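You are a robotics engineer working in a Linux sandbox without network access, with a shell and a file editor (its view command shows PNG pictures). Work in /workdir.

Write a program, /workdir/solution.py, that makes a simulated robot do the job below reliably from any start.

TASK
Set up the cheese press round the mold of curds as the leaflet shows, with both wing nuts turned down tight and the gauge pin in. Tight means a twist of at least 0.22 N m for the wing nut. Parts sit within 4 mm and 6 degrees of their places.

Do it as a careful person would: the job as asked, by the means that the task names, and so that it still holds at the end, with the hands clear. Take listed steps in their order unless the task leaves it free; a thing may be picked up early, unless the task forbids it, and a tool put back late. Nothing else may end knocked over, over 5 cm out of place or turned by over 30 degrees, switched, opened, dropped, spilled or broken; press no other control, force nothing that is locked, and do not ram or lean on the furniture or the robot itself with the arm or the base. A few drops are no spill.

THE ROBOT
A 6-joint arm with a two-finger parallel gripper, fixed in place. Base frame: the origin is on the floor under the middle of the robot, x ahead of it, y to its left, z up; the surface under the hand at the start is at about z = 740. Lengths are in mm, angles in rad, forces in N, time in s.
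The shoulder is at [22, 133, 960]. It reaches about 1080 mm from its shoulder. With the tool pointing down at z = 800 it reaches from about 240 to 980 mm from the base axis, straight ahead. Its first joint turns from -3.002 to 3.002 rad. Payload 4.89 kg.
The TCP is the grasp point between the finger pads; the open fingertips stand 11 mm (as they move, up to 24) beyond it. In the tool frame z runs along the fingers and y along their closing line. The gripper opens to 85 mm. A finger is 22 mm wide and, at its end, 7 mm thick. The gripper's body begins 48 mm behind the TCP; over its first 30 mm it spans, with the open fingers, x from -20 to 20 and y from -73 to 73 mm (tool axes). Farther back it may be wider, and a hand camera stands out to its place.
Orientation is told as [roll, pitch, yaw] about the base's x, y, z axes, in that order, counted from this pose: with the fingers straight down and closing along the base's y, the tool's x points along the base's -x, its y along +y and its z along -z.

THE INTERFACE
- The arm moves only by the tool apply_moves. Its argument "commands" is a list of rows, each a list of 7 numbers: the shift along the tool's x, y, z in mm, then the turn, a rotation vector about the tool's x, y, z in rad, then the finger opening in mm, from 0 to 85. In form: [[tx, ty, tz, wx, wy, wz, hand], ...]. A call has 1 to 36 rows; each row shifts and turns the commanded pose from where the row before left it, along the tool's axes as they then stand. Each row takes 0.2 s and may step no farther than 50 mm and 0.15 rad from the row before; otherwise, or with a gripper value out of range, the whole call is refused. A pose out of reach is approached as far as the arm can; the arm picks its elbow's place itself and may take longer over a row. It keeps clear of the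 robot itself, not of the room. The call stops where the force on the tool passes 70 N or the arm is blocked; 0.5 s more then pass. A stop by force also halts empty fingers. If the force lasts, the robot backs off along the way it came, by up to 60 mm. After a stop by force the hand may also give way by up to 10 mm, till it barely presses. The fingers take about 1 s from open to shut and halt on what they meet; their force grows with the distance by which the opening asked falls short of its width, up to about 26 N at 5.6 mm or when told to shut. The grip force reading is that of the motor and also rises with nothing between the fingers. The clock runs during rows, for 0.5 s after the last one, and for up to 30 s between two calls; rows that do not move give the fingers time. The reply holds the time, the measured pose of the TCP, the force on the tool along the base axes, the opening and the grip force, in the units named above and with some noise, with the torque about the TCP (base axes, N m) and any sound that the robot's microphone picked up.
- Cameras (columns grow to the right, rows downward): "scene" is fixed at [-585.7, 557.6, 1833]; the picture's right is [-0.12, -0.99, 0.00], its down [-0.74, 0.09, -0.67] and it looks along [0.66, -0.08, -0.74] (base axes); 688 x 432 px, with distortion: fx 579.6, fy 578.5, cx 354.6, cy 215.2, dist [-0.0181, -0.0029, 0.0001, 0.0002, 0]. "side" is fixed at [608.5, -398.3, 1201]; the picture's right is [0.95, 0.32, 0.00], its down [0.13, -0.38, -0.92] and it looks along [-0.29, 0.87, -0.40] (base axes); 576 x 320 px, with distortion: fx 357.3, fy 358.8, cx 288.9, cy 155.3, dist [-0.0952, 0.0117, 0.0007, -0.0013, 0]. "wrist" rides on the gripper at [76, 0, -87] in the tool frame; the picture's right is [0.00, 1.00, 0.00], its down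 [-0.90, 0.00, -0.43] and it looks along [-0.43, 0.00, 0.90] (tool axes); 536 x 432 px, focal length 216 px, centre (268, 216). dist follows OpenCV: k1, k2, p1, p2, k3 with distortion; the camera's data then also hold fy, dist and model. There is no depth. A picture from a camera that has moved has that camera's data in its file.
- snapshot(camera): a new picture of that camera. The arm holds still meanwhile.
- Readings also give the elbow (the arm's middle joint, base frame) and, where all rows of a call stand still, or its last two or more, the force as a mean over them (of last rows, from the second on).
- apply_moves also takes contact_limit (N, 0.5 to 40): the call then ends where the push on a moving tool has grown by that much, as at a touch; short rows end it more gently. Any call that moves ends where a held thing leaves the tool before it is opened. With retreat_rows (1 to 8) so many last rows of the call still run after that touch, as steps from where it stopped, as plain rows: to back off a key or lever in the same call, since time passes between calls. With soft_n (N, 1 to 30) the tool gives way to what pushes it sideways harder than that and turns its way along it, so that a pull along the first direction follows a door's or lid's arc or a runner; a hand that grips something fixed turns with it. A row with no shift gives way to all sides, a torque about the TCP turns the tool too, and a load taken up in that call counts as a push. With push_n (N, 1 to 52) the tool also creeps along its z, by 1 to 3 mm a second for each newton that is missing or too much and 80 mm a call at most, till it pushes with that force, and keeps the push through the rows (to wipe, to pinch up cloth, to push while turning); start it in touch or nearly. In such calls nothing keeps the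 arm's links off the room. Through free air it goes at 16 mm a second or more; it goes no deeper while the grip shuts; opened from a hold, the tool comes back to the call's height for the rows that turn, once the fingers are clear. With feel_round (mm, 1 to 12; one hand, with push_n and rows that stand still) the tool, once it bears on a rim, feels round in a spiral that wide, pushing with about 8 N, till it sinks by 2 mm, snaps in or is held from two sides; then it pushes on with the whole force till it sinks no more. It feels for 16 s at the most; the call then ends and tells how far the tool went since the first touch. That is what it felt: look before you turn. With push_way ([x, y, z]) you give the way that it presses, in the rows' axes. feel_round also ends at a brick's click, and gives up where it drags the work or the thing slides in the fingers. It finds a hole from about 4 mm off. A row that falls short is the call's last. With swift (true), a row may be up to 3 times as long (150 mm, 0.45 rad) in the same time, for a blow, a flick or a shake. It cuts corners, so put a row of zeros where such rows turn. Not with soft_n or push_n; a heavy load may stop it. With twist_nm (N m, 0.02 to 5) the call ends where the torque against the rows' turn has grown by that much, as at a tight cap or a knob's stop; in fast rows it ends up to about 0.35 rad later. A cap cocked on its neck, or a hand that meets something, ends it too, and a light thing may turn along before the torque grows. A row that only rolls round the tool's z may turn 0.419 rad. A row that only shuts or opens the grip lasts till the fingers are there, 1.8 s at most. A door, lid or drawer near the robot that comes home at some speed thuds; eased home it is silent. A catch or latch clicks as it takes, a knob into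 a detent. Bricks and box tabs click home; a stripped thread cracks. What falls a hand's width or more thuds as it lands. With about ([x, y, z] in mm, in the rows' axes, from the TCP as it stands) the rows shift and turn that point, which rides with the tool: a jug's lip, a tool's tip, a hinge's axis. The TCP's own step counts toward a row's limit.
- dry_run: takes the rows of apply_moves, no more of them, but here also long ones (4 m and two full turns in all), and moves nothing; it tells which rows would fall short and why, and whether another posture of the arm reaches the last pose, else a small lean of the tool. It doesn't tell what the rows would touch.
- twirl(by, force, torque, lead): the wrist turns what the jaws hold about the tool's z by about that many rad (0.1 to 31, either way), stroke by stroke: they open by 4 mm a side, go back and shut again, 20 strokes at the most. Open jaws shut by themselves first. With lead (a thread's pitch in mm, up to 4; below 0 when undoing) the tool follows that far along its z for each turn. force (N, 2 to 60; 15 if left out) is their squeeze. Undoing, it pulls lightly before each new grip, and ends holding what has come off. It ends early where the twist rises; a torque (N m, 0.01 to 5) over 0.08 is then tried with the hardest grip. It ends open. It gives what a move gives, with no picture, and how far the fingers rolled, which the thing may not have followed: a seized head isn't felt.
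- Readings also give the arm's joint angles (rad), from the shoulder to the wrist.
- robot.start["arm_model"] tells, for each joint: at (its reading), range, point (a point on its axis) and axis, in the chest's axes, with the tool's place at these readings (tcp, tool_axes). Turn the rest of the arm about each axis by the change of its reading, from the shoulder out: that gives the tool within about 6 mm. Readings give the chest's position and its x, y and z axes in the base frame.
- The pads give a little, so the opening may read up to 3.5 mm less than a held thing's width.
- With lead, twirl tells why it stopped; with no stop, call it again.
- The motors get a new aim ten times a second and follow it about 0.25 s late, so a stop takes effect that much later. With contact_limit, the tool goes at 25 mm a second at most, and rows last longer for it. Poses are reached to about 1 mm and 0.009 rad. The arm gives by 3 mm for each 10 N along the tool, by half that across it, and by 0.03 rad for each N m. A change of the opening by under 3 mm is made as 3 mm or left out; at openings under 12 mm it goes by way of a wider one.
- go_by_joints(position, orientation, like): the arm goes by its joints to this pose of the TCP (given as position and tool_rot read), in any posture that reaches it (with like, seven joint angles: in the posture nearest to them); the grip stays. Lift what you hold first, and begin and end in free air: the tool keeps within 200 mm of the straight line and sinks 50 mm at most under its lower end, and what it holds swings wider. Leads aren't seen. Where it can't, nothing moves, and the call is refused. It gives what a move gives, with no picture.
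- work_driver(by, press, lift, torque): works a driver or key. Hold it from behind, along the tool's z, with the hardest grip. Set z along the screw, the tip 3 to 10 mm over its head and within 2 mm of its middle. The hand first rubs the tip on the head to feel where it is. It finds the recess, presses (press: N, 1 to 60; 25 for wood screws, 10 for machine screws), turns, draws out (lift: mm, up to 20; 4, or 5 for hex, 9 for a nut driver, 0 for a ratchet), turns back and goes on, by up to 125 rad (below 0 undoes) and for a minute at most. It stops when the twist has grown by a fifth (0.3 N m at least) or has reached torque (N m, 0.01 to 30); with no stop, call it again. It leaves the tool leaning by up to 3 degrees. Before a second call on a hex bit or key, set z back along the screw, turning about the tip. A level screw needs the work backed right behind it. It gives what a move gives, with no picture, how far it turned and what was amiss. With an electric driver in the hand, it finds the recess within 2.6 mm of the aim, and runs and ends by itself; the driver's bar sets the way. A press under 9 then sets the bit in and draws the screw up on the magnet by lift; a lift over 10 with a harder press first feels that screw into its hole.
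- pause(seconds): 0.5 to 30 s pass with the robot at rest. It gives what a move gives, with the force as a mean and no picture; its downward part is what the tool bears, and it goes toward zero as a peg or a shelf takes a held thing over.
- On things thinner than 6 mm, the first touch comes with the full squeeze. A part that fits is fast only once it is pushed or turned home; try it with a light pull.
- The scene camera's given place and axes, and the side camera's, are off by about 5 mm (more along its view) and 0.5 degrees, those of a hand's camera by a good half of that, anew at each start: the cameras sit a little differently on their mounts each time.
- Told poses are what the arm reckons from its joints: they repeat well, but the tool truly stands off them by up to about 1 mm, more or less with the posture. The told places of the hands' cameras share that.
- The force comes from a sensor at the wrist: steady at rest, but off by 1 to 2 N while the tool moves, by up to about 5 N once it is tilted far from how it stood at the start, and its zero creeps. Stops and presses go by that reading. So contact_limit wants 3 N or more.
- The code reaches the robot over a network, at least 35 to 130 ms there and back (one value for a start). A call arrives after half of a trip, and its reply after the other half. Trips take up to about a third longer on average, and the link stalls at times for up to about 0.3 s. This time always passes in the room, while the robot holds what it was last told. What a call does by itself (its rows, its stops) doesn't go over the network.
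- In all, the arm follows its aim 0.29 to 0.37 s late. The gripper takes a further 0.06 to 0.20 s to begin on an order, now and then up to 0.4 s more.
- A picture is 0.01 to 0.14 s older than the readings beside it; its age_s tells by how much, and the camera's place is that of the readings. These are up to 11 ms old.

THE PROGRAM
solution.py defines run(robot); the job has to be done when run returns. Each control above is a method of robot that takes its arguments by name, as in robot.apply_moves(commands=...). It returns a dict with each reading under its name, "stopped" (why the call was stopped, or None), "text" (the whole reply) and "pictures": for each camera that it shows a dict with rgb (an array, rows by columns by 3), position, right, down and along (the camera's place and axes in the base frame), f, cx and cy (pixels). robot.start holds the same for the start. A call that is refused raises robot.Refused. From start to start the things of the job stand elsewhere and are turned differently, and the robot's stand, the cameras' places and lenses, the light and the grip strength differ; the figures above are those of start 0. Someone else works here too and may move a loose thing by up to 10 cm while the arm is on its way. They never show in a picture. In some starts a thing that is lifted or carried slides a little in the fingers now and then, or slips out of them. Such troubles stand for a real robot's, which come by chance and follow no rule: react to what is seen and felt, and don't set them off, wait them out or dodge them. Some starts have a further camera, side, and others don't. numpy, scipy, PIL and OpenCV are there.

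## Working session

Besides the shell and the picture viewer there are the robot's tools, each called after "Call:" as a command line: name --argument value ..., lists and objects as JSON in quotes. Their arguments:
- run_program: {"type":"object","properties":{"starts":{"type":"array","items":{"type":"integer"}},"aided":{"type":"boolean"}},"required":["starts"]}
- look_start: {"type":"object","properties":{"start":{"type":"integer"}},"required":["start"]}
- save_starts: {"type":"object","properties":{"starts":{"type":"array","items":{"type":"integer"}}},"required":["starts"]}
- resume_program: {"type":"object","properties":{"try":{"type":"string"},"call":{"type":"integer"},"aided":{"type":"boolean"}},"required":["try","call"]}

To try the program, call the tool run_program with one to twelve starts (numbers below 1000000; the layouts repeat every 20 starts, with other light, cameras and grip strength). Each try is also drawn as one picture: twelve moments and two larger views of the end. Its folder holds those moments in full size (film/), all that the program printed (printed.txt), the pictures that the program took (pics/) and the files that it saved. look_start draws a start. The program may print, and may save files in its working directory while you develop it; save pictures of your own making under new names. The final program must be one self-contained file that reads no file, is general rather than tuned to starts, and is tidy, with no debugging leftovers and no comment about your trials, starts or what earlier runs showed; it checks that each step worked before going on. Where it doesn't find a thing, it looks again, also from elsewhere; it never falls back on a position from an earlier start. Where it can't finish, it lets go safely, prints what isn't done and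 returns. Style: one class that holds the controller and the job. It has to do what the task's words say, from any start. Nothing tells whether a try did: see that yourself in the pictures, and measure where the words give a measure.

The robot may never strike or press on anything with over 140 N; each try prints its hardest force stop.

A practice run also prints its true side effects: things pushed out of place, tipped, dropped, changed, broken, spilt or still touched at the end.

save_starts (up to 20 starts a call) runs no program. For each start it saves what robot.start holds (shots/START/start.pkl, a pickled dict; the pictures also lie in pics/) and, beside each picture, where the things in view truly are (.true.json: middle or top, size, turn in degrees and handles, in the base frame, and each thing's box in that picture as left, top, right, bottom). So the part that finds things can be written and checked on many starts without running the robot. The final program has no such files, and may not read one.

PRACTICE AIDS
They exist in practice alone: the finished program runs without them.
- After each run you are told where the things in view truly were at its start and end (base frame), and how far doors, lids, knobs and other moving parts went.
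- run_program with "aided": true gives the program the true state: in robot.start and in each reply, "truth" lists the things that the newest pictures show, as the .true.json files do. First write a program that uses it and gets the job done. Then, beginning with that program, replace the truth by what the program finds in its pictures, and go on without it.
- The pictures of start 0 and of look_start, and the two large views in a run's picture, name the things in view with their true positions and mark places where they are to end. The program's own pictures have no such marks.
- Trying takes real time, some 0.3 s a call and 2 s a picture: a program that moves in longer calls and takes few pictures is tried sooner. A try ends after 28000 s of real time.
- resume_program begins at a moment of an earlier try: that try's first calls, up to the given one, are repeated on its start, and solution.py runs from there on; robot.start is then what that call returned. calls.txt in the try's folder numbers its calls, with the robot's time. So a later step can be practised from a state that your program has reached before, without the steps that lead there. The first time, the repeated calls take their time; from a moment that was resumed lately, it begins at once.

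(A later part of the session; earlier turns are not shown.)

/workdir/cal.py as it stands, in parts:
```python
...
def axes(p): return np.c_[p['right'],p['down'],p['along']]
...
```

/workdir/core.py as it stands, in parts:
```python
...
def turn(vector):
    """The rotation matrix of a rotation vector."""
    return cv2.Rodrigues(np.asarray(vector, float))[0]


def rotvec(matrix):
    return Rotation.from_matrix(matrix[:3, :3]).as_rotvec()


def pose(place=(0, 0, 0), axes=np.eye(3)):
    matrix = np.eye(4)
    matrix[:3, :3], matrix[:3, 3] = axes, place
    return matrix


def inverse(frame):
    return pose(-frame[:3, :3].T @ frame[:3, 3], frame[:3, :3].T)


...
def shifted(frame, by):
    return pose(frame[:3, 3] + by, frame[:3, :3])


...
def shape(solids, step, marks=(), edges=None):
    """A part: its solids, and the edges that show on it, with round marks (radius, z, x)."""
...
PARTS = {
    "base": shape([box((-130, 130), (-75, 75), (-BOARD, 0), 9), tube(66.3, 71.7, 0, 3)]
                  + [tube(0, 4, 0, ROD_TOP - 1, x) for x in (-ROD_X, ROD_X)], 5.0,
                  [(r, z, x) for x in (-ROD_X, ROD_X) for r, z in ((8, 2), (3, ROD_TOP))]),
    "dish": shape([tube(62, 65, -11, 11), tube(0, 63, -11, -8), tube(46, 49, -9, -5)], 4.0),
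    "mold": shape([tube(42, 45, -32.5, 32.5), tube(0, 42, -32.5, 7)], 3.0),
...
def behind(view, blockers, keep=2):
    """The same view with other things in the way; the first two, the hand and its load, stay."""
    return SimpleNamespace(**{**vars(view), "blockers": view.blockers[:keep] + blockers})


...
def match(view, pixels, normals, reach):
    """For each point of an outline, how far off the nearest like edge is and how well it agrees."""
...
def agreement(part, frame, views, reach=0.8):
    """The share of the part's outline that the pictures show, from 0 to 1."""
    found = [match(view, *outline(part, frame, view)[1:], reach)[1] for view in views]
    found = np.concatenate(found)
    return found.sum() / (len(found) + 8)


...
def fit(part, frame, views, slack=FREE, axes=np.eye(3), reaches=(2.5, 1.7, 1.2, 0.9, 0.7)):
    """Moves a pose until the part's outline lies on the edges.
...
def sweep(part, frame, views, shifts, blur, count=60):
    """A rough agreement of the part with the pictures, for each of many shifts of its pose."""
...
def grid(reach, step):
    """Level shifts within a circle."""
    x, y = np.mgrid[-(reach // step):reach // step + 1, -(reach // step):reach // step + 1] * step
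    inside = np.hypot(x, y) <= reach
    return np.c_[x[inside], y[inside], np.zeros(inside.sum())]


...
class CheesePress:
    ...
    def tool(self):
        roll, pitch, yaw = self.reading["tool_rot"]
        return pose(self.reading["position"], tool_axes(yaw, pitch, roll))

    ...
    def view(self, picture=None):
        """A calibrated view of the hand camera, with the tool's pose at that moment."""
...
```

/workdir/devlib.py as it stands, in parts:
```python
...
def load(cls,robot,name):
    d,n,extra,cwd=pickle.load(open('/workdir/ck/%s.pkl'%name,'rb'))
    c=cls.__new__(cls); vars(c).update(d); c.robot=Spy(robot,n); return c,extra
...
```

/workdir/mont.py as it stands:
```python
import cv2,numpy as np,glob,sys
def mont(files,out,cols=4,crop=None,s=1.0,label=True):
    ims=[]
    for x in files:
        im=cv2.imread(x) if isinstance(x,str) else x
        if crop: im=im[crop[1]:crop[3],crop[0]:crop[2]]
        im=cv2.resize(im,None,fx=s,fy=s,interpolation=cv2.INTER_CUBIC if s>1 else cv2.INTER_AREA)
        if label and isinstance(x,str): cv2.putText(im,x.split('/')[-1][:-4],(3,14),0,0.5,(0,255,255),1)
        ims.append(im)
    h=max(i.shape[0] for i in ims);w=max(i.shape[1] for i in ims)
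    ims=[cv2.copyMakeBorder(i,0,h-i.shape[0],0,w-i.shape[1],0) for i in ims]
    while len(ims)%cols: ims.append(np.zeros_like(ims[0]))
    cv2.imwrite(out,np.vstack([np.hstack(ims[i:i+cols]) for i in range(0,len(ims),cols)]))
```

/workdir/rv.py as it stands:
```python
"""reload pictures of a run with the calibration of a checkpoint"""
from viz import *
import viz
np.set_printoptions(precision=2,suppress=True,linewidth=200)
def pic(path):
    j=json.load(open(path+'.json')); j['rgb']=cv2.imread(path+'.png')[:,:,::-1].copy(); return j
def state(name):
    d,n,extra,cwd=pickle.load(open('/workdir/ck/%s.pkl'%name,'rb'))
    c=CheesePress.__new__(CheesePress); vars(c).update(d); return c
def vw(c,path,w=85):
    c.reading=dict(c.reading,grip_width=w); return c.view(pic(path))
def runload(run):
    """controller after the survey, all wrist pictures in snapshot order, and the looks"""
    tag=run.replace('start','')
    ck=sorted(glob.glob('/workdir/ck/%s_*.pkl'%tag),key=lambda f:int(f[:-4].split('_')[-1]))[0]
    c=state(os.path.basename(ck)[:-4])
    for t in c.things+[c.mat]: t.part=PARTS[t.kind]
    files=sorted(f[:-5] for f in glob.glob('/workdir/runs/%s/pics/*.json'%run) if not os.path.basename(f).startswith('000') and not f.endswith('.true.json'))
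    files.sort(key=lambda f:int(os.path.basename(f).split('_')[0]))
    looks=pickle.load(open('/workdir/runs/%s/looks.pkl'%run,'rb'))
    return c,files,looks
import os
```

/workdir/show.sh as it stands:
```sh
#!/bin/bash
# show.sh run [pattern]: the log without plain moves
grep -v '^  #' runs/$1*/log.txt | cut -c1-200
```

```bash
cd /workdir; ./show.sh 029_start77 | sed -n '/advance collar/,$p' | grep -v 'study_\|shows_press\|reach\|take' | cut -c1-150 | tail -48;  python3 - <<'E'
import json
T=json.load(open('/workdir/shots/2/all.json'))
for x in T:
    if 'nut' in x['name'] or 'rod' in x['name']: print(x)
E
```

```text
#533 advance collar 968.80 3544.89 121.02
#539 find nut 0.57 66.99 [714.91 272.93 749.28] axis -0.76 err[-0.1 -0.1  0.3] T141
#543 push_clear nut True [ 0.71 -0.71  0.  ]
#549 find nut 0.58 69.37 [455.86 215.93 751.02] axis 1.00 err[-0.1 -0.1  1. ] T0
#558 pick nut z [ 0.  0. -1.] seen 0.54 w 42 41.60 grip [-0.09  0.   23.98]
#560 aim nut 0.00 [-0.  0. -1.]
#565 tap [476.55 518.04] 10 -3 (5.08 [0.4  0.36])
#568 tap [480. 515.] 9.08 0.08 (2.69 [0.12 0.52])
#574 check nut 0.54 0.43 [ 0.26  0.39 -0.02] [ 94.78   0.04 182.5 ] err[ 0.2 -0.5  0. ] T0
#579 stroke -1.64 3.14 0.00 3.14 False
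#581 stroke -1.65 3.14 0.00 6.28 False
#583 stroke -1.65 3.15 0.00 9.43 False
#585 stroke -1.64 3.14 0.00 12.57 False
#587 stroke -1.64 3.14 0.00 15.71 False
#589 stroke -1.65 3.15 0.00 18.85 False
#591 turn_down True False err[ 0.2 -0.5 -0.7] T0
#591 advance nut 1087.60 4273.99 124.08
#597 scan [467.  -1.] (nut)
#613 scan [450.   1.] (nut)
#619 scan [-142.    9.] (nut)
#625 scan [-50. 109.] (nut)
#631 scan [-540.  -34.] (nut)
#638 scan [531. -22.] ()
#644 find nut 0.54 60.27 [734.   258.68 746.85] axis -0.59 err[ 1.  -0.3 -1.2] T126
#653 pick nut z [ 0. -0. -1.] seen 0.54 w 42 41.60 grip [ 6.53 -0.01 15.62]
#658 lay_aside nut [677.06 328.88 752.51] False
#664 find nut 0.60 72.53 [676.75 326.61 760.98] axis 0.00 err[-0.2 -0.4 -0. ] T90
#674 pick nut z [-0. -0. -1.] seen 0.49 w 42 41.60 grip [ 3.27  0.   13.99]
#676 aim nut 0.00 [ 0.69  0.73 -0.  ]
#681 tap [334.55 644.05] 10 -3 (2.73 [-0.21 -0.22])
#685 tap [338. 641.] 6.73 -2.27 (0.29 [-0.71  0.28])
#691 check nut 0.57 0.34 [-0.07  0.28 -0.77] [-95.25   0.14 182.5 ] err[0.4 0.4 0. ] T0
#695 stroke -1.68 3.14 0.00 3.14 False
#697 stroke -1.69 3.14 0.00 6.28 False
#699 stroke -1.69 3.14 0.00 9.42 False
#701 stroke -1.69 3.14 0.00 12.57 False
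#703 stroke -1.69 3.15 0.00 15.71 False
#705 stroke -1.69 3.15 0.00 18.86 False
#707 turn_down True False err[ 0.4  0.4 -0.7] T0
#707 advance nut 1327.30 5320.33 156.52
#712 stroke -1.65 3.14 0.00 22.00 False
#714 stroke -1.65 3.14 0.00 25.13 False
#716 stroke -1.65 3.14 0.00 28.27 False
#718 stroke -1.65 3.14 0.00 31.42 False
#723 stroke -1.65 3.14 0.06 34.56 True
#728 stroke -1.65 3.14 0.15 37.70 True
#730 turn_down True False err[ 0.2 -0.5  0.5] T0
#730 advance pin 1430.80 6346.46 157.31
{'name': 'wing nut', 'centre': [663.0, 304.0, 760.0], 'size': [42.0, 17.0, 21.0], 'yaw': 31.0, 'tilt': 90, 'foot_top_z': [752.0, 769.0], 'box': [388, 182, 402, 191]}
{'name': 'wing nut', 'centre': [694.0, 447.0, 760.0], 'size': [42.0, 17.0, 21.0], 'yaw': -142.0, 'tilt': 90, 'foot_top_z': [752.0, 769.0], 'box': [334, 189, 349, 197]}
```

```bash
cd /workdir; cat > tq.py <<'E'
import re,sys
run,a,b=sys.argv[1],int(sys.argv[2]),int(sys.argv[3]); out=[]
for l in open('runs/%s/log.txt'%run):
    m=re.match(r'  #(\d+) R\d+ \w+ n=(\d+) .*F=\[(.*?)\] M=\[(.*?)\] w=(\S+) g=(\d+) j6=(\S+)(.*)',l)
    if m and a<=int(m.group(1))<=b: out.append('%s:%s/%s%s'%(m.group(7),m.group(4).split()[2],m.group(5),'S' if 'stopped' in m.group(8) else ''))
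print(' '.join(out))
E
python3 tq.py 029_start42 749 809; python3 tq.py 029_start77 716 730; ls runs | grep '^02[01]'; python3 tq.py 021_start2 0 2000 | cut -c1-3000; grep -v '^  #' runs/021_start2/log.txt | cut -c1-160 | head -30
```

```text
-0.87:0.09/16.7 -0.07:0.07/16.7 0.73:0.09/16.7 1.48:0.08/16.3 -1.66:0.02/48.1 -0.87:0.23/16.7 -0.83:-0.04/16.7S -0.82:0.25/16.7 -0.80:0.27/16.7 -0.78:0.29/16.7 -0.76:0.26/16.7 -0.74:0.28/16.7 -0.73:0.29/16.7 -0.69:0./16.7S -0.69:0.24/16.7 -0.67:0.29/16.7 -0.65:0.3/16.7 -0.62:0.29/16.7 -0.61:0.31/16.7 -0.59:0.3/16.7 -0.56:0.06/16.7S -0.55:0.28/16.7 -0.53:0.32/16.7 -0.52:0.34/16.7 -0.49:0.38/16.7 -0.48:0.36/16.7 -0.46:0.36/16.7 -0.44:0.05/16.7S -0.43:0.36/16.7 -0.41:0.39/16.7 -0.40:0.39/16.7 -0.38:0.42/16.7 -0.36:0.41/17.3 -0.34:0.45/17.3 -0.32:0.11/16.7S -0.31:0.38/16.7 -0.29:0.38/16.7 -0.27:0.44/16.7 -0.26:0.43/17.3 -0.23:0.42/17.3 -0.21:0.45/17.3 -0.20:0.12/16.7S -0.19:0.37/16.7 -0.17:0.45/16.7 -0.15:0.47/17.3 -0.13:0.48/17.3 -0.11:0.44/17.3 -0.09:0.49/17.3 -0.07:0.12/16.7S -0.06:0.42/16.7 -0.04:0.43/17.3 -0.02:0.46/17.3 -0.01:0.48/17.3 0.02:0.5/17.3 0.04:0.47/17.3 0.05:0.18/17.3S 0.05:0.42/17.3 0.07:0.47/17.3 0.09:0.53/17.3 0.11:0.02/48.5 0.11:0.01/48.5
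1.49:0.05/16.4 -1.65:0.02/48.0 1.49:0.07/16.4 -1.65:0.01/48.0 -0.85:0.07/16.4 -0.05:0.06/16.4 0.75:0.07/16.4 1.49:0.07/16.4 -1.65:0.01/48.0 -0.85:0.09/16.8 -0.05:0.15/16.8 0.75:0.17/16.8 1.49:0.16/16.8 1.50:0.01/48.0 1.50:0./48.0
020_start2
021_start2

#459 stroke -2.71 3.14 -0.03 3.14 False
#463 stroke -2.71 3.15 0.02 6.29 False
#467 stroke -2.71 3.14 0.05 9.43 False
#468 turn_down 0.54 0 0 err[ 0.1  0.5 -1. ] T0
#477 stroke -1.75 3.15 -0.01 3.15 False
#481 stroke -1.75 3.14 0.01 6.29 False
#485 stroke -1.74 3.14 0.00 9.43 False
#486 turn_down 0.63 0 0 err[-0.4  0.6 -1.2] T0
#494 stroke -2.71 3.14 -0.01 12.57 False
#498 stroke -2.72 3.15 -0.02 15.72 False
#502 stroke -2.71 3.14 0.02 18.86 False
#503 turn_down 0.56 0 0 err[ 0.1  0.5 -0.9] T0
#512 stroke -1.78 3.15 0.03 12.57 False
#516 stroke -1.78 3.14 0.04 15.72 False
#520 stroke -1.78 3.15 0.04 18.87 False
#521 turn_down 0.60 0 0 err[-0.4  0.6 -1. ] T0
#530 stroke -2.71 3.15 -0.06 22.01 False
#534 stroke -2.70 3.14 0.01 25.15 False
#538 stroke -2.70 3.14 0.01 28.29 False
#539 turn_down 0.55 0 0 err[ 0.1  0.5 -0.7] T0
#548 stroke -1.79 3.15 0.01 22.01 False
#552 stroke -1.78 3.14 0.05 25.16 False
#556 stroke -1.79 3.15 0.09 28.30 False
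#557 turn_down 0.58 0 0 err[-0.4  0.6 -0.9] T0
#567 stroke -2.72 3.15 0.12 31.44 False
#574 stroke -2.72 0.60 1.59 32.04 False
#575 turn_down 0.55 0 0 err[ 0.1  0.5 -0.5] T0
#601 stroke -1.77 3.11 0.24 31.41 False
#611 stroke -1.80 0.59 0.90 32.01 False
#612 turn_down 0.53 0 0 err[-0.4  0.6 -0.6] T0
```

```bash
cd /workdir; ls runs/029_start42/film; tail -3 runs/029_start42/calls.txt | cut -c1-300
```

```text
00_0s.png
01_37s.png
02_98s.png
03_166s.png
04_259s.png
05_367s.png
06_559s.png
07_771s.png
08_954s.png
09_1119s.png
10_1381s.png
11_1589s.png
807 1587.1 s apply_moves
808 1588.5 s apply_moves
809 1589.4 s apply_moves
```

```bash
cd /workdir; python3 -c "
from mont import mont
import cv2
print(cv2.imread('runs/029_start42/film/11_1589s.png').shape)
mont(['runs/029_start42/film/10_1381s.png','runs/029_start42/film/11_1589s.png'],'pics/m3.png',2,s=1.3)"
```

```text
(400, 640, 3)
```

View /workdir/pics/m3.png

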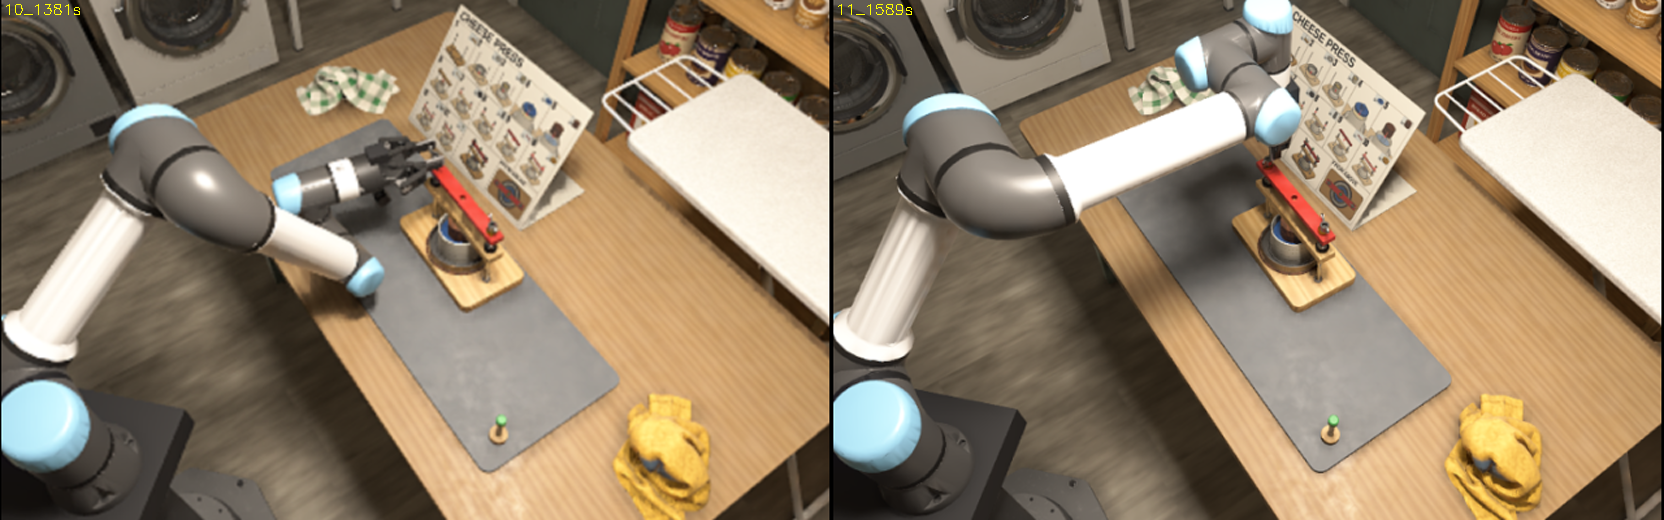

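View /workdir/runs/029_start42/film.png

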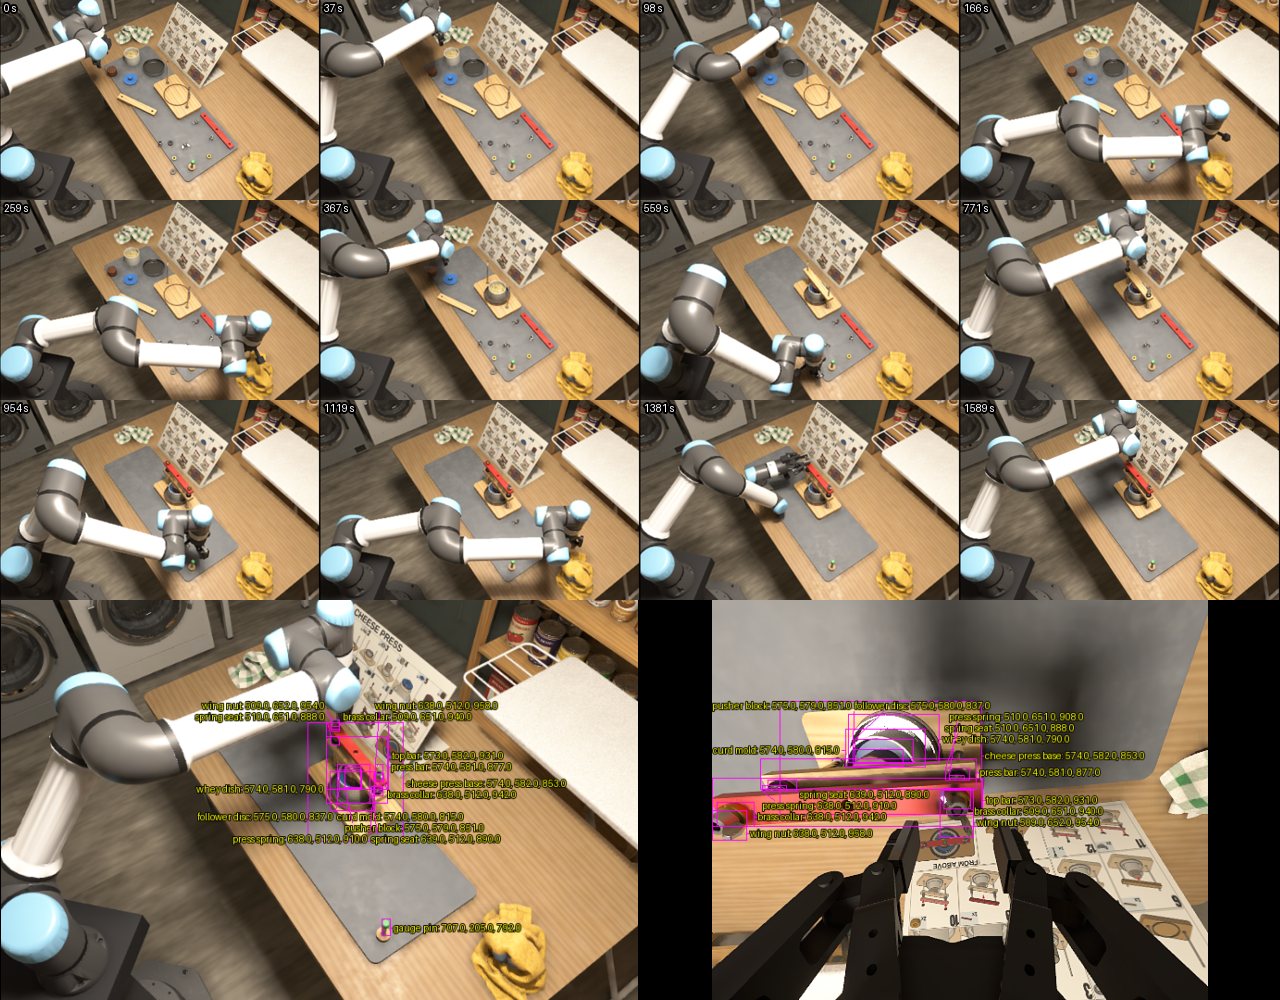

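```bash
cd /workdir; sed -n '/^#560 check/,/^#577 turn/p' runs/029_start42/log.txt | grep '^  #' | sed 's/apply //; s/r=\[[^]]*\]//' | cut -c1-150; echo; sed -n '1,/^#468 turn/p' runs/021_start2/log.txt | grep '^  #' | sed 's/apply //; s/r=\[[^]]*\]//' | cut -c1-170 | tail -16; grep -n "def stroke" -A28 runs/021_start2/solution.py | head -50
```

```text
  #561 R4101 n=10  t=1013 p=[639.6 511.7 999.1]  F=[-0.1  0.7  0.7] M=[-0.11 -0.03  0.02] w=48.5 g=0 j6=-1.45  
  #562 R4105 n=2  t=1014 p=[638.5 510.5 999.2]  F=[0.  1.4 0. ] M=[-0.2  -0.02  0.02] w=48.5 g=0 j6=-1.45  
  #563 R4108 n=1  t=1015 p=[638.2 511.7 999.2]  F=[0.1 0.9 0.4] M=[-0.13  0.    0.02] w=48.5 g=0 j6=-1.45  
  #564 R4113 n=6 {'contact_limit': 5.0} t=1017 p=[638.4 511.5 981.2]  F=[ 0.8 -0.3  0.5] M=[0.05 0.09 0.01] w=48.5 g=0 j6=-1.45  
  #565 R4161 n=9 {'twist_nm': 0.15} t=1020 p=[639.  511.9 980.7]  F=[0.2 0.4 2.8] M=[-0.04 -0.05  0.06] w=16.7 g=21 j6=1.70  
  #566 R4177 n=9  t=1024 p=[638.9 511.8 980. ]  F=[-0.3  0.7  0.1] M=[-0.1  -0.07  0.02] w=48.1 g=0 j6=-1.45  
  #567 R4223 n=9 {'twist_nm': 0.15} t=1027 p=[639.  511.9 979.2]  F=[0.1 0.9 0.5] M=[-0.13 -0.01  0.05] w=16.7 g=22 j6=1.69  
  #568 R4238 n=9  t=1030 p=[639.  511.8 979.2]  F=[0.3 0.3 0.2] M=[-0.06  0.02  0.03] w=48.1 g=0 j6=-1.45  
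  #569 R4279 n=9 {'twist_nm': 0.15} t=1033 p=[638.9 512.  978.6]  F=[ 0.2  0.4 -0.2] M=[-0.05  0.    0.05] w=16.7 g=23 j6=1.69  
  #570 R4293 n=9  t=1036 p=[639.1 512.  978.1]  F=[0.2 0.5 0.2] M=[-0.07  0.01  0.02] w=48.1 g=0 j6=-1.44  
  #571 R4351 n=9 {'twist_nm': 0.15} t=1039 p=[639.  511.8 977.7]  F=[-0.9  1.2  0.1] M=[-0.2  -0.13  0.06] w=16.7 g=22 j6=1.69  
  #572 R4365 n=9  t=1043 p=[639.1 511.7 978. ]  F=[ 0.1 -0.3  0.7] M=[0.04 0.   0.02] w=48.1 g=0 j6=-1.45  
  #573 R4434 n=9 {'twist_nm': 0.15} t=1046 p=[638.9 512.  977.4]  F=[0.5 1.7 2.7] M=[-0.08 -0.01  0.04] w=16.7 g=22 j6=1.70  
  #574 R4452 n=9  t=1049 p=[639.  512.2 976.8]  F=[0.3 0.4 0.6] M=[-0.06  0.02  0.01] w=48.1 g=0 j6=-1.45  
  #575 R4525 n=9 {'twist_nm': 0.15} t=1052 p=[639.  512.  976.2]  F=[-0.2  2.6  0.9] M=[-0.28 -0.02  0.06] w=16.7 g=22 j6=1.69  
  #576 R4536 n=1  t=1054 p=[638.9 512.  976.2]  F=[0.3 2.4 1.1] M=[-0.35  0.02  0.02] w=48.1 g=0 j6=1.70  
  #577 R4538 n=1  t=1055 p=[ 638.7  511.9 1005.8]  F=[ 1.1  0.9 -0.1] M=[-0.14  0.13  0.  ] w=48.1 g=0 j6=1.70  

  #453 snap wrist
  #454 n=2  t=758 p=[636.3 513.9 994.7]  F=[-0.6  1.2  1. ] M=[-0.17 -0.08  0.02] w=50.4 g=0 j6=-2.71  {"joints allow a turn about the tool's z of": [5.76, -0.349]}
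  #455 n=2  t=759 p=[637.1 513.4 994.8]  F=[0.4 1.5 0.7] M=[-0.24  0.05  0.01] w=50.4 g=0 j6=-2.71  {"joints allow a turn about the tool's z of": [5.76, -0.349]}
  #456 n=7 {'contact_limit': 5.0} t=761 p=[637.4 513.6 980.6]  F=[-0.1  1.   0.5] M=[-0.15  0.    0.03] w=50.4 g=0 j6=-2.71  {"joints allow a turn about the tool's z of":
  #457 n=3  t=763 p=[637.4 513.3 980.7]  F=[-0.2 -0.8  0.5] M=[-0.17 -0.03  0.02] w=16.8 g=34 j6=-2.71  {'mean force': [-0.19, 0.06, 0.53], "joints allow a turn about the
  #458 n=15 {'twist_nm': 0.15} t=767 p=[637.9 513.2 980.1]  F=[-0.7  1.   0.7] M=[-0.21 -0.05  0.  ] w=16.8 g=33 j6=0.43  {'mean force': [-0.37, 0.83, 0.73], "joints allo
  #459 n=3  t=770 p=[637.9 513.2 981. ]  F=[-1.   1.3  0.2] M=[-0.2  -0.12  0.  ] w=50.0 g=0 j6=0.43  {'mean force': [-0.75, 1.39, -0.1], "joints allow a turn about the t
  #460 n=10  t=773 p=[637.3 513.4 980.6]  F=[0.1 1.  0.1] M=[-0.15  0.02  0.  ] w=50.0 g=0 j6=-2.71  {'mean force': [0.08, 1.35, 0.26], "joints allow a turn about the too
  #461 n=3  t=775 p=[637.3 513.3 980.6]  F=[0.5 1.1 0. ] M=[-0.24  0.07  0.01] w=16.8 g=25 j6=-2.71  {'mean force': [0.37, 1.03, 0.12], "joints allow a turn about the too
  #462 n=15 {'twist_nm': 0.15} t=779 p=[638.1 513.4 980. ]  F=[ 2.5 -0.7  0.3] M=[-0.08 -0.05  0.02] w=16.8 g=25 j6=0.44  {'mean force': [2.21, -0.44, 0.26], "joints allo
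  #463 n=3  t=782 p=[637.1 513.5 980.9]  F=[0.  0.5 0. ] M=[-0.09  0.02  0.01] w=50.0 g=0 j6=0.43  {'mean force': [0.74, 0.23, -0.59], "joints allow a turn about the tool
  #464 n=10  t=784 p=[637.1 513.3 980.5]  F=[-0.1  1.2  0.4] M=[-0.19  0.    0.  ] w=50.0 g=0 j6=-2.71  {'mean force': [-0.04, 1.1, 0.63], "joints allow a turn about the 
  #465 n=3  t=786 p=[637.1 513.1 980.6]  F=[-0.1  0.3  0.7] M=[-0.22 -0.02  0.01] w=16.8 g=29 j6=-2.71  {'mean force': [-0.07, 0.63, 0.63], "joints allow a turn about the
  #466 n=15 {'twist_nm': 0.15} t=790 p=[638.3 513.1 979.9]  F=[ 2.6 -0.1  0.4] M=[-0.19 -0.03  0.05] w=16.8 g=30 j6=0.44  {'mean force': [2.19, 0.07, 0.49], "joints allow
  #467 n=3  t=792 p=[637.1 513.5 980.9]  F=[0.1 1.2 0.4] M=[-0.17  0.03  0.  ] w=50.0 g=0 j6=0.44  {'mean force': [0.54, 0.91, -0.13], "joints allow a turn about the tool
  #468 n=2  t=793 p=[ 637.5  513.7 1010.8]  F=[0.1 1.5 0. ] M=[-0.22  0.03  0.  ] w=50.0 g=0 j6=0.44  {"joints allow a turn about the tool's z of": [2.618, -3.491]}
1418:    def stroke(self, nut):
1419-        """Pinches a nut's hub and turns it by half a turn, or till it is tight."""
1420-        zero, first = self.reading["torque"][2], self.joints()[5]
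1421-        last = min(first + np.pi, self.arm.limits[5, 1] - 0.15)
1422-        self.set_fingers(HUB - 8)
1423-        if not self.holding():
1424-            raise Setback("the nut is not between the fingers")
1425-        if nut.twist < 0.15:
1426-            self.roll(last - first, PITCH, 0.25, rest=2, twist_nm=0.15)
1427-        early = nut.turned < 2 * np.pi and self.joints()[5] < last - 0.3
1428-        step = 0.06
1429-        while not early and self.reading["torque"][2] - zero < TIGHT and self.joints()[5] < last - 0.1:
1430-            self.roll(step, PITCH, 0.1, rest=2)
1431-            step = np.clip(TIGHT - self.reading["torque"][2] + zero, 0.06, 0.25)
1432-            if not self.holding():
1433-                raise Setback("the nut has left the fingers")
1434-        if early:
1435-            self.roll(first - self.joints()[5] - 0.3 * (first > -2.5), rest=1)
1436-        angle, nut.twist = self.joints()[5] - first, (self.reading["torque"][2] - zero) * (not early)
1437-        nut.turned += angle
1438-        nut.pose = nudged(nut.pose, np.r_[0, 0, -PITCH * angle / (2 * np.pi), 0, 0, -angle])
1439-        nut.pose[2, 3] = max(nut.pose[2, 3], self.base.pose[2, 3] + ROD_TOP)
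1440-        self.set_fingers(50)
1441-        if early:
1442-            raise Setback("the nut doesn't run on its thread")
1443-
1444-    def turn_down(self, nut):
1445-        """Turns a nut down by three half turns at most, and counts it as firm if it hardly gave."""
1446-        def grip():
```

```bash
cd /workdir; python3 - <<'E'
import pickle,numpy as np
for run in ('029_start42','029_start77'):
    L=pickle.load(open('runs/%s/looks.pkl'%run,'rb')); last=None
    for l in L:
        T=[(x['name'][:6],x['centre'][2],x['yaw'],x['tilt']) for x in (l['truth'] or []) if x['name'] in('wing nut','brass collar','top bar') and x['centre'][2]>900]
        if T and T!=last and any(t[0]=='wing n' for t in T): print(run,l['n'],l['by'],T); last=T
E
```

```text
029_start42 545 follow_base [('top ba', 932.0, -47.0, 0), ('brass ', 942.0, -73.0, 0), ('brass ', 942.0, 57.0, 0), ('wing n', 1065.0, 132.0, 90)]
029_start42 560 check [('top ba', 932.0, -47.0, 0), ('brass ', 942.0, -73.0, 0), ('brass ', 942.0, 57.0, 0), ('wing n', 961.0, 115.0, 0)]
029_start42 579 overview [('top ba', 932.0, -47.0, 0), ('brass ', 942.0, -73.0, 0), ('brass ', 942.0, 57.0, 0), ('wing n', 958.0, 115.0, 0)]
029_start42 699 follow_base [('top ba', 932.0, -47.0, 0), ('brass ', 942.0, -73.0, 0), ('brass ', 942.0, 57.0, 0), ('wing n', 958.0, 115.0, 0), ('wing n', 1064.0, 134.0, 90)]
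029_start42 719 check [('top ba', 932.0, -47.0, 0), ('brass ', 942.0, -73.0, 0), ('brass ', 942.0, 57.0, 0), ('wing n', 958.0, 115.0, 0), ('wing n', 961.0, 141.0, 0)]
029_start77 574 check [('top ba', 932.0, -46.0, 0), ('brass ', 942.0, -150.0, 0), ('brass ', 942.0, -161.0, 0), ('wing n', 961.0, 134.0, 0)]
029_start77 597 find [('top ba', 932.0, -46.0, 0), ('brass ', 942.0, -150.0, 0), ('brass ', 942.0, -161.0, 0), ('wing n', 958.0, 150.0, 0)]
029_start77 691 check [('top ba', 932.0, -46.0, 0), ('brass ', 942.0, -150.0, 0), ('brass ', 942.0, -161.0, 0), ('wing n', 961.0, 152.0, 0), ('wing n', 958.0, 150.0, 0)]
```

```bash
cd /workdir; cat > o22.py <<'E'
from rv import *
import re,sys
PL=shape(PARTS['spring'].solids,1.5)
def study(part,view,grip,small=True):
    frame,views=view.tool@grip,[behind(view,[],1)]; axes=view.tool[:3,:3]
    kept = fit(part, frame, views, (1.0, 0.3, 0.1, 0.01, 0.01, 0.01), axes)
    shifts, rough = grid(12, 1.0)[:, [0, 2, 1]] @ axes.T, []
    for angle in np.arange(-0.5, 0.51, 0.1):
        swung = view.tool @ pose(axes=turn(angle * Y)) @ grip
        swung = shifted(swung, (frame - swung)[:3, 3])
        scores = sweep(part, swung, views, shifts, 1.3) - 0.004 * np.linalg.norm(shifts, axis=1)
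        rough.append((scores.max() - PEN * abs(angle), shifted(swung, shifts[scores.argmax()])))
    slid = fit(part, max(rough, key=lambda item: item[0])[1], views, (3, 0.3, 3, 0.01, 0.1, 0.01), axes)
    T=inverse(view.tool)
    return '%.2f>%.2f %s %s %+.0f'%(agreement(part,kept,views),agreement(part,slid,views),(T@kept-grip)[[0,2],3].round(1),(T@slid-grip)[[0,2],3].round(1),np.degrees(rotvec(T@slid@inverse(grip))[1]))
PEN=float(sys.argv[1])
for run in sorted(os.path.basename(r) for r in glob.glob('runs/02[89]_*')):
    c,files,looks=runload(run)
    log=open('runs/%s/log.txt'%run).read().split('\n')
    snaps=[int(l.split()[0][1:]) for l in log if ' snap ' in l]; first=False
    for l in log:
        m=re.match(r'#\d+ find spring .* axis (\S+)',l)
        if m: ax=float(m.group(1))
        m=re.match(r'#\d+ pick spring z \[(.*?)\].*grip \[(.*?)\]',l)
        if m: g=np.array(m.group(2).split(),float); first=True; zz=m.group(1)
        m=re.match(r'#(\d+) study_grip spring',l)
        if m and first:
            first=False; v=vw(c,files[snaps.index(int(m.group(1)))],18)
            grip=pose(g,np.diag([1,-1,-1.]) if abs(ax)>.7 else turn(np.pi/2*Y))
            print(run[-2:],m.group(1),ax,'marks',study(PARTS['spring'],v,grip),'| plain',study(PL,v,grip),'| off5',study(PL,v,shifted(grip,-5*Z if abs(ax)>.7 else 4*X)))
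E
sed -i 's/^import re,sys/import re,sys,os/' o22.py; python3 o22.py 0.2
```

```text
22 276 1.0 marks 0.57>0.56 [-0.5  0. ] [-1.6  4.6] -0 | plain 0.60>0.63 [-0.4  0. ] [-2.1  2.4] +1 | off5 0.49>0.63 [1.6 0. ] [-2.1  7.4] +1
22 302 1.0 marks 0.55>0.54 [0.1 0. ] [-1.1  1.3] +2 | plain 0.62>0.63 [0.1 0. ] [-0.8  1.3] +0 | off5 0.45>0.63 [0.5 0. ] [-0.8  6.3] +0
24 300 1.0 marks 0.54>0.54 [-0.  0.] [ 0.  -0.1] -1 | plain 0.56>0.59 [0. 0.] [-0.5 -0.7] -8 | off5 0.49>0.59 [0.8 0. ] [-0.   3.7] -9
24 332 1.0 marks 0.48>0.50 [0. 0.] [-7.5  2.8] -18 | plain 0.52>0.54 [-0.2  0. ] [-1.6  2.3] +0 | off5 0.34>0.54 [0.8 0. ] [ 3.7 -0.5] -6
46 296 1.0 marks 0.52>0.52 [0.2 0. ] [-0.1  0.8] -0 | plain 0.55>0.57 [0.2 0. ] [-1.6  2.7] +1 | off5 0.51>0.57 [1.2 0. ] [-1.6  7.7] +1
46 332 0.0 marks 0.47>0.51 [-0.  0.] [-0.9  5.7] -22 | plain 0.45>0.61 [-0.2 -0. ] [-5.   5.8] -26 | off5 0.30>0.56 [-0.3  0. ] [-2.1  0. ] -25
57 369 1.0 marks 0.60>0.61 [ 0. -0.] [ 0.4 -3.2] -12 | plain 0.64>0.64 [ 0. -0.] [ 0.5 -0.7] -0 | off5 0.50>0.66 [1.2 0. ] [1.3 3.2] -2
57 398 0.0 marks 0.53>0.56 [0.3 0. ] [-1.8  1. ] +3 | plain 0.59>0.61 [-0.1  0. ] [-0.5  0.8] +0 | off5 0.45>0.62 [-0.9 -0. ] [-4.1  2.5] +6
23 318 1.0 marks 0.54>0.55 [0.7 0. ] [ 1.1 -0.2] -3 | plain 0.58>0.62 [0.7 0. ] [-1.3  3. ] +1 | off5 0.34>0.62 [0.4 0. ] [-1.3  8. ] +1
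42 352 1.0 marks 0.53>0.52 [0.1 0. ] [ 0.4 -0.1] +1 | plain 0.60>0.61 [-0.  0.] [-0.8  1.1] +0 | off5 0.36>0.61 [-0.2 -0. ] [-0.7  5.9] +0
42 380 1.0 marks 0.53>0.53 [-0.  0.] [-0.7  1. ] +0 | plain 0.61>0.61 [-0.  0.] [-1.7  2.2] +3 | off5 0.45>0.61 [-0.1  0. ] [-1.7  7.2] +3
42 429 1.0 marks 0.51>0.51 [0.1 0. ] [-0.7  1.1] -1 | plain 0.58>0.59 [0.4 0. ] [-0.9  1.4] -1 | off5 0.36>0.59 [0.3 0. ] [-0.9  6.4] -1
66 501 1.0 marks 0.57>0.59 [0.6 0. ] [-0.   1.1] -1 | plain 0.62>0.62 [0.2 0. ] [-0.9  1.8] -0 | off5 0.44>0.62 [-0.8 -0. ] [-0.9  6.8] -0
66 530 0.0 marks 0.54>0.57 [-0.1  0. ] [-1.4  1.9] -0 | plain 0.58>0.62 [-0.2  0. ] [-1.3  1.9] +0 | off5 0.45>0.62 [-0.7  0. ] [-5.3  1.9] +0
77 340 1.0 marks 0.55>0.55 [0.5 0. ] [0.6 0. ] -1 | plain 0.60>0.61 [0.3 0. ] [-0.3  1.1] +0 | off5 0.40>0.57 [0.5 0. ] [-1.1  6.4] +4
77 385 0.0 marks 0.51>0.53 [0.2 0. ] [-1.1  2.6] +1 | plain 0.61>0.62 [0.1 0. ] [-0.8  1.4] +1 | off5 0.38>0.62 [-0.2  0. ] [-4.8  1.4] +1
```

```bash
cd /workdir; ./show.sh 028_start46 | grep 'spring' | cut -c1-170
```

```text
#29 scan [431.  16.] (seat spring collar nut)
#287 find spring 0.50 63.50 [649.01 296.53 768.81] axis 1.00 err[ 0.  -0.5  0.8] T0
#294 pick spring z [ 0. -0. -1.] seen 0.51 w 17 17.70 grip [ 0.41 -0.   22.47]
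#294 take spring 40 True 0.38
#296 study_grip spring False 0.52 0.52 [0.15 0.05 0.02] [-0.91  0.08  1.79] [ 0.2   0.52 -0.  ]
#296 aim spring 0.00 [-0. -0. -1.]
#308 check spring 0.43 0.33 [-0.76  0.5  -0.45] [ 94.15  -0.49 132.  ] err[ 0.1 -0.5  0.8] T0
#308 advance spring 550.00 1575.49 47.41
#320 find spring 0.43 53.38 [672.75 140.51 749.32] axis 0.00 err[-0.2 -0.5  0.3] T90
#330 pick spring z [-0.18  0.19 -0.97] seen 0.39 w 17 17.30 grip [ 4.64  0.   19.78]
#330 take spring 40 True 1.23
#332 study_grip spring False 0.46 0.52 [ 0.04 -0.04  0.02] [-0.39  0.1   4.93] [ 0.02 -8.4  -0.08]
#338 study_grip spring False 0.47 0.49 [0.09 0.04 0.02] [-0.09  0.12  5.14] [ 0.09 -4.81 -0.29]
#338 aim spring 0.00 [ 0.68  0.68 -0.26]
#349 check spring 0.45 0.30 [ 0.05 -1.79  0.81] [-93.7   -1.23 132.  ] err[ 0.2 -0.7  0.8] T0
#349 advance spring 624.80 1826.06 53.92
```

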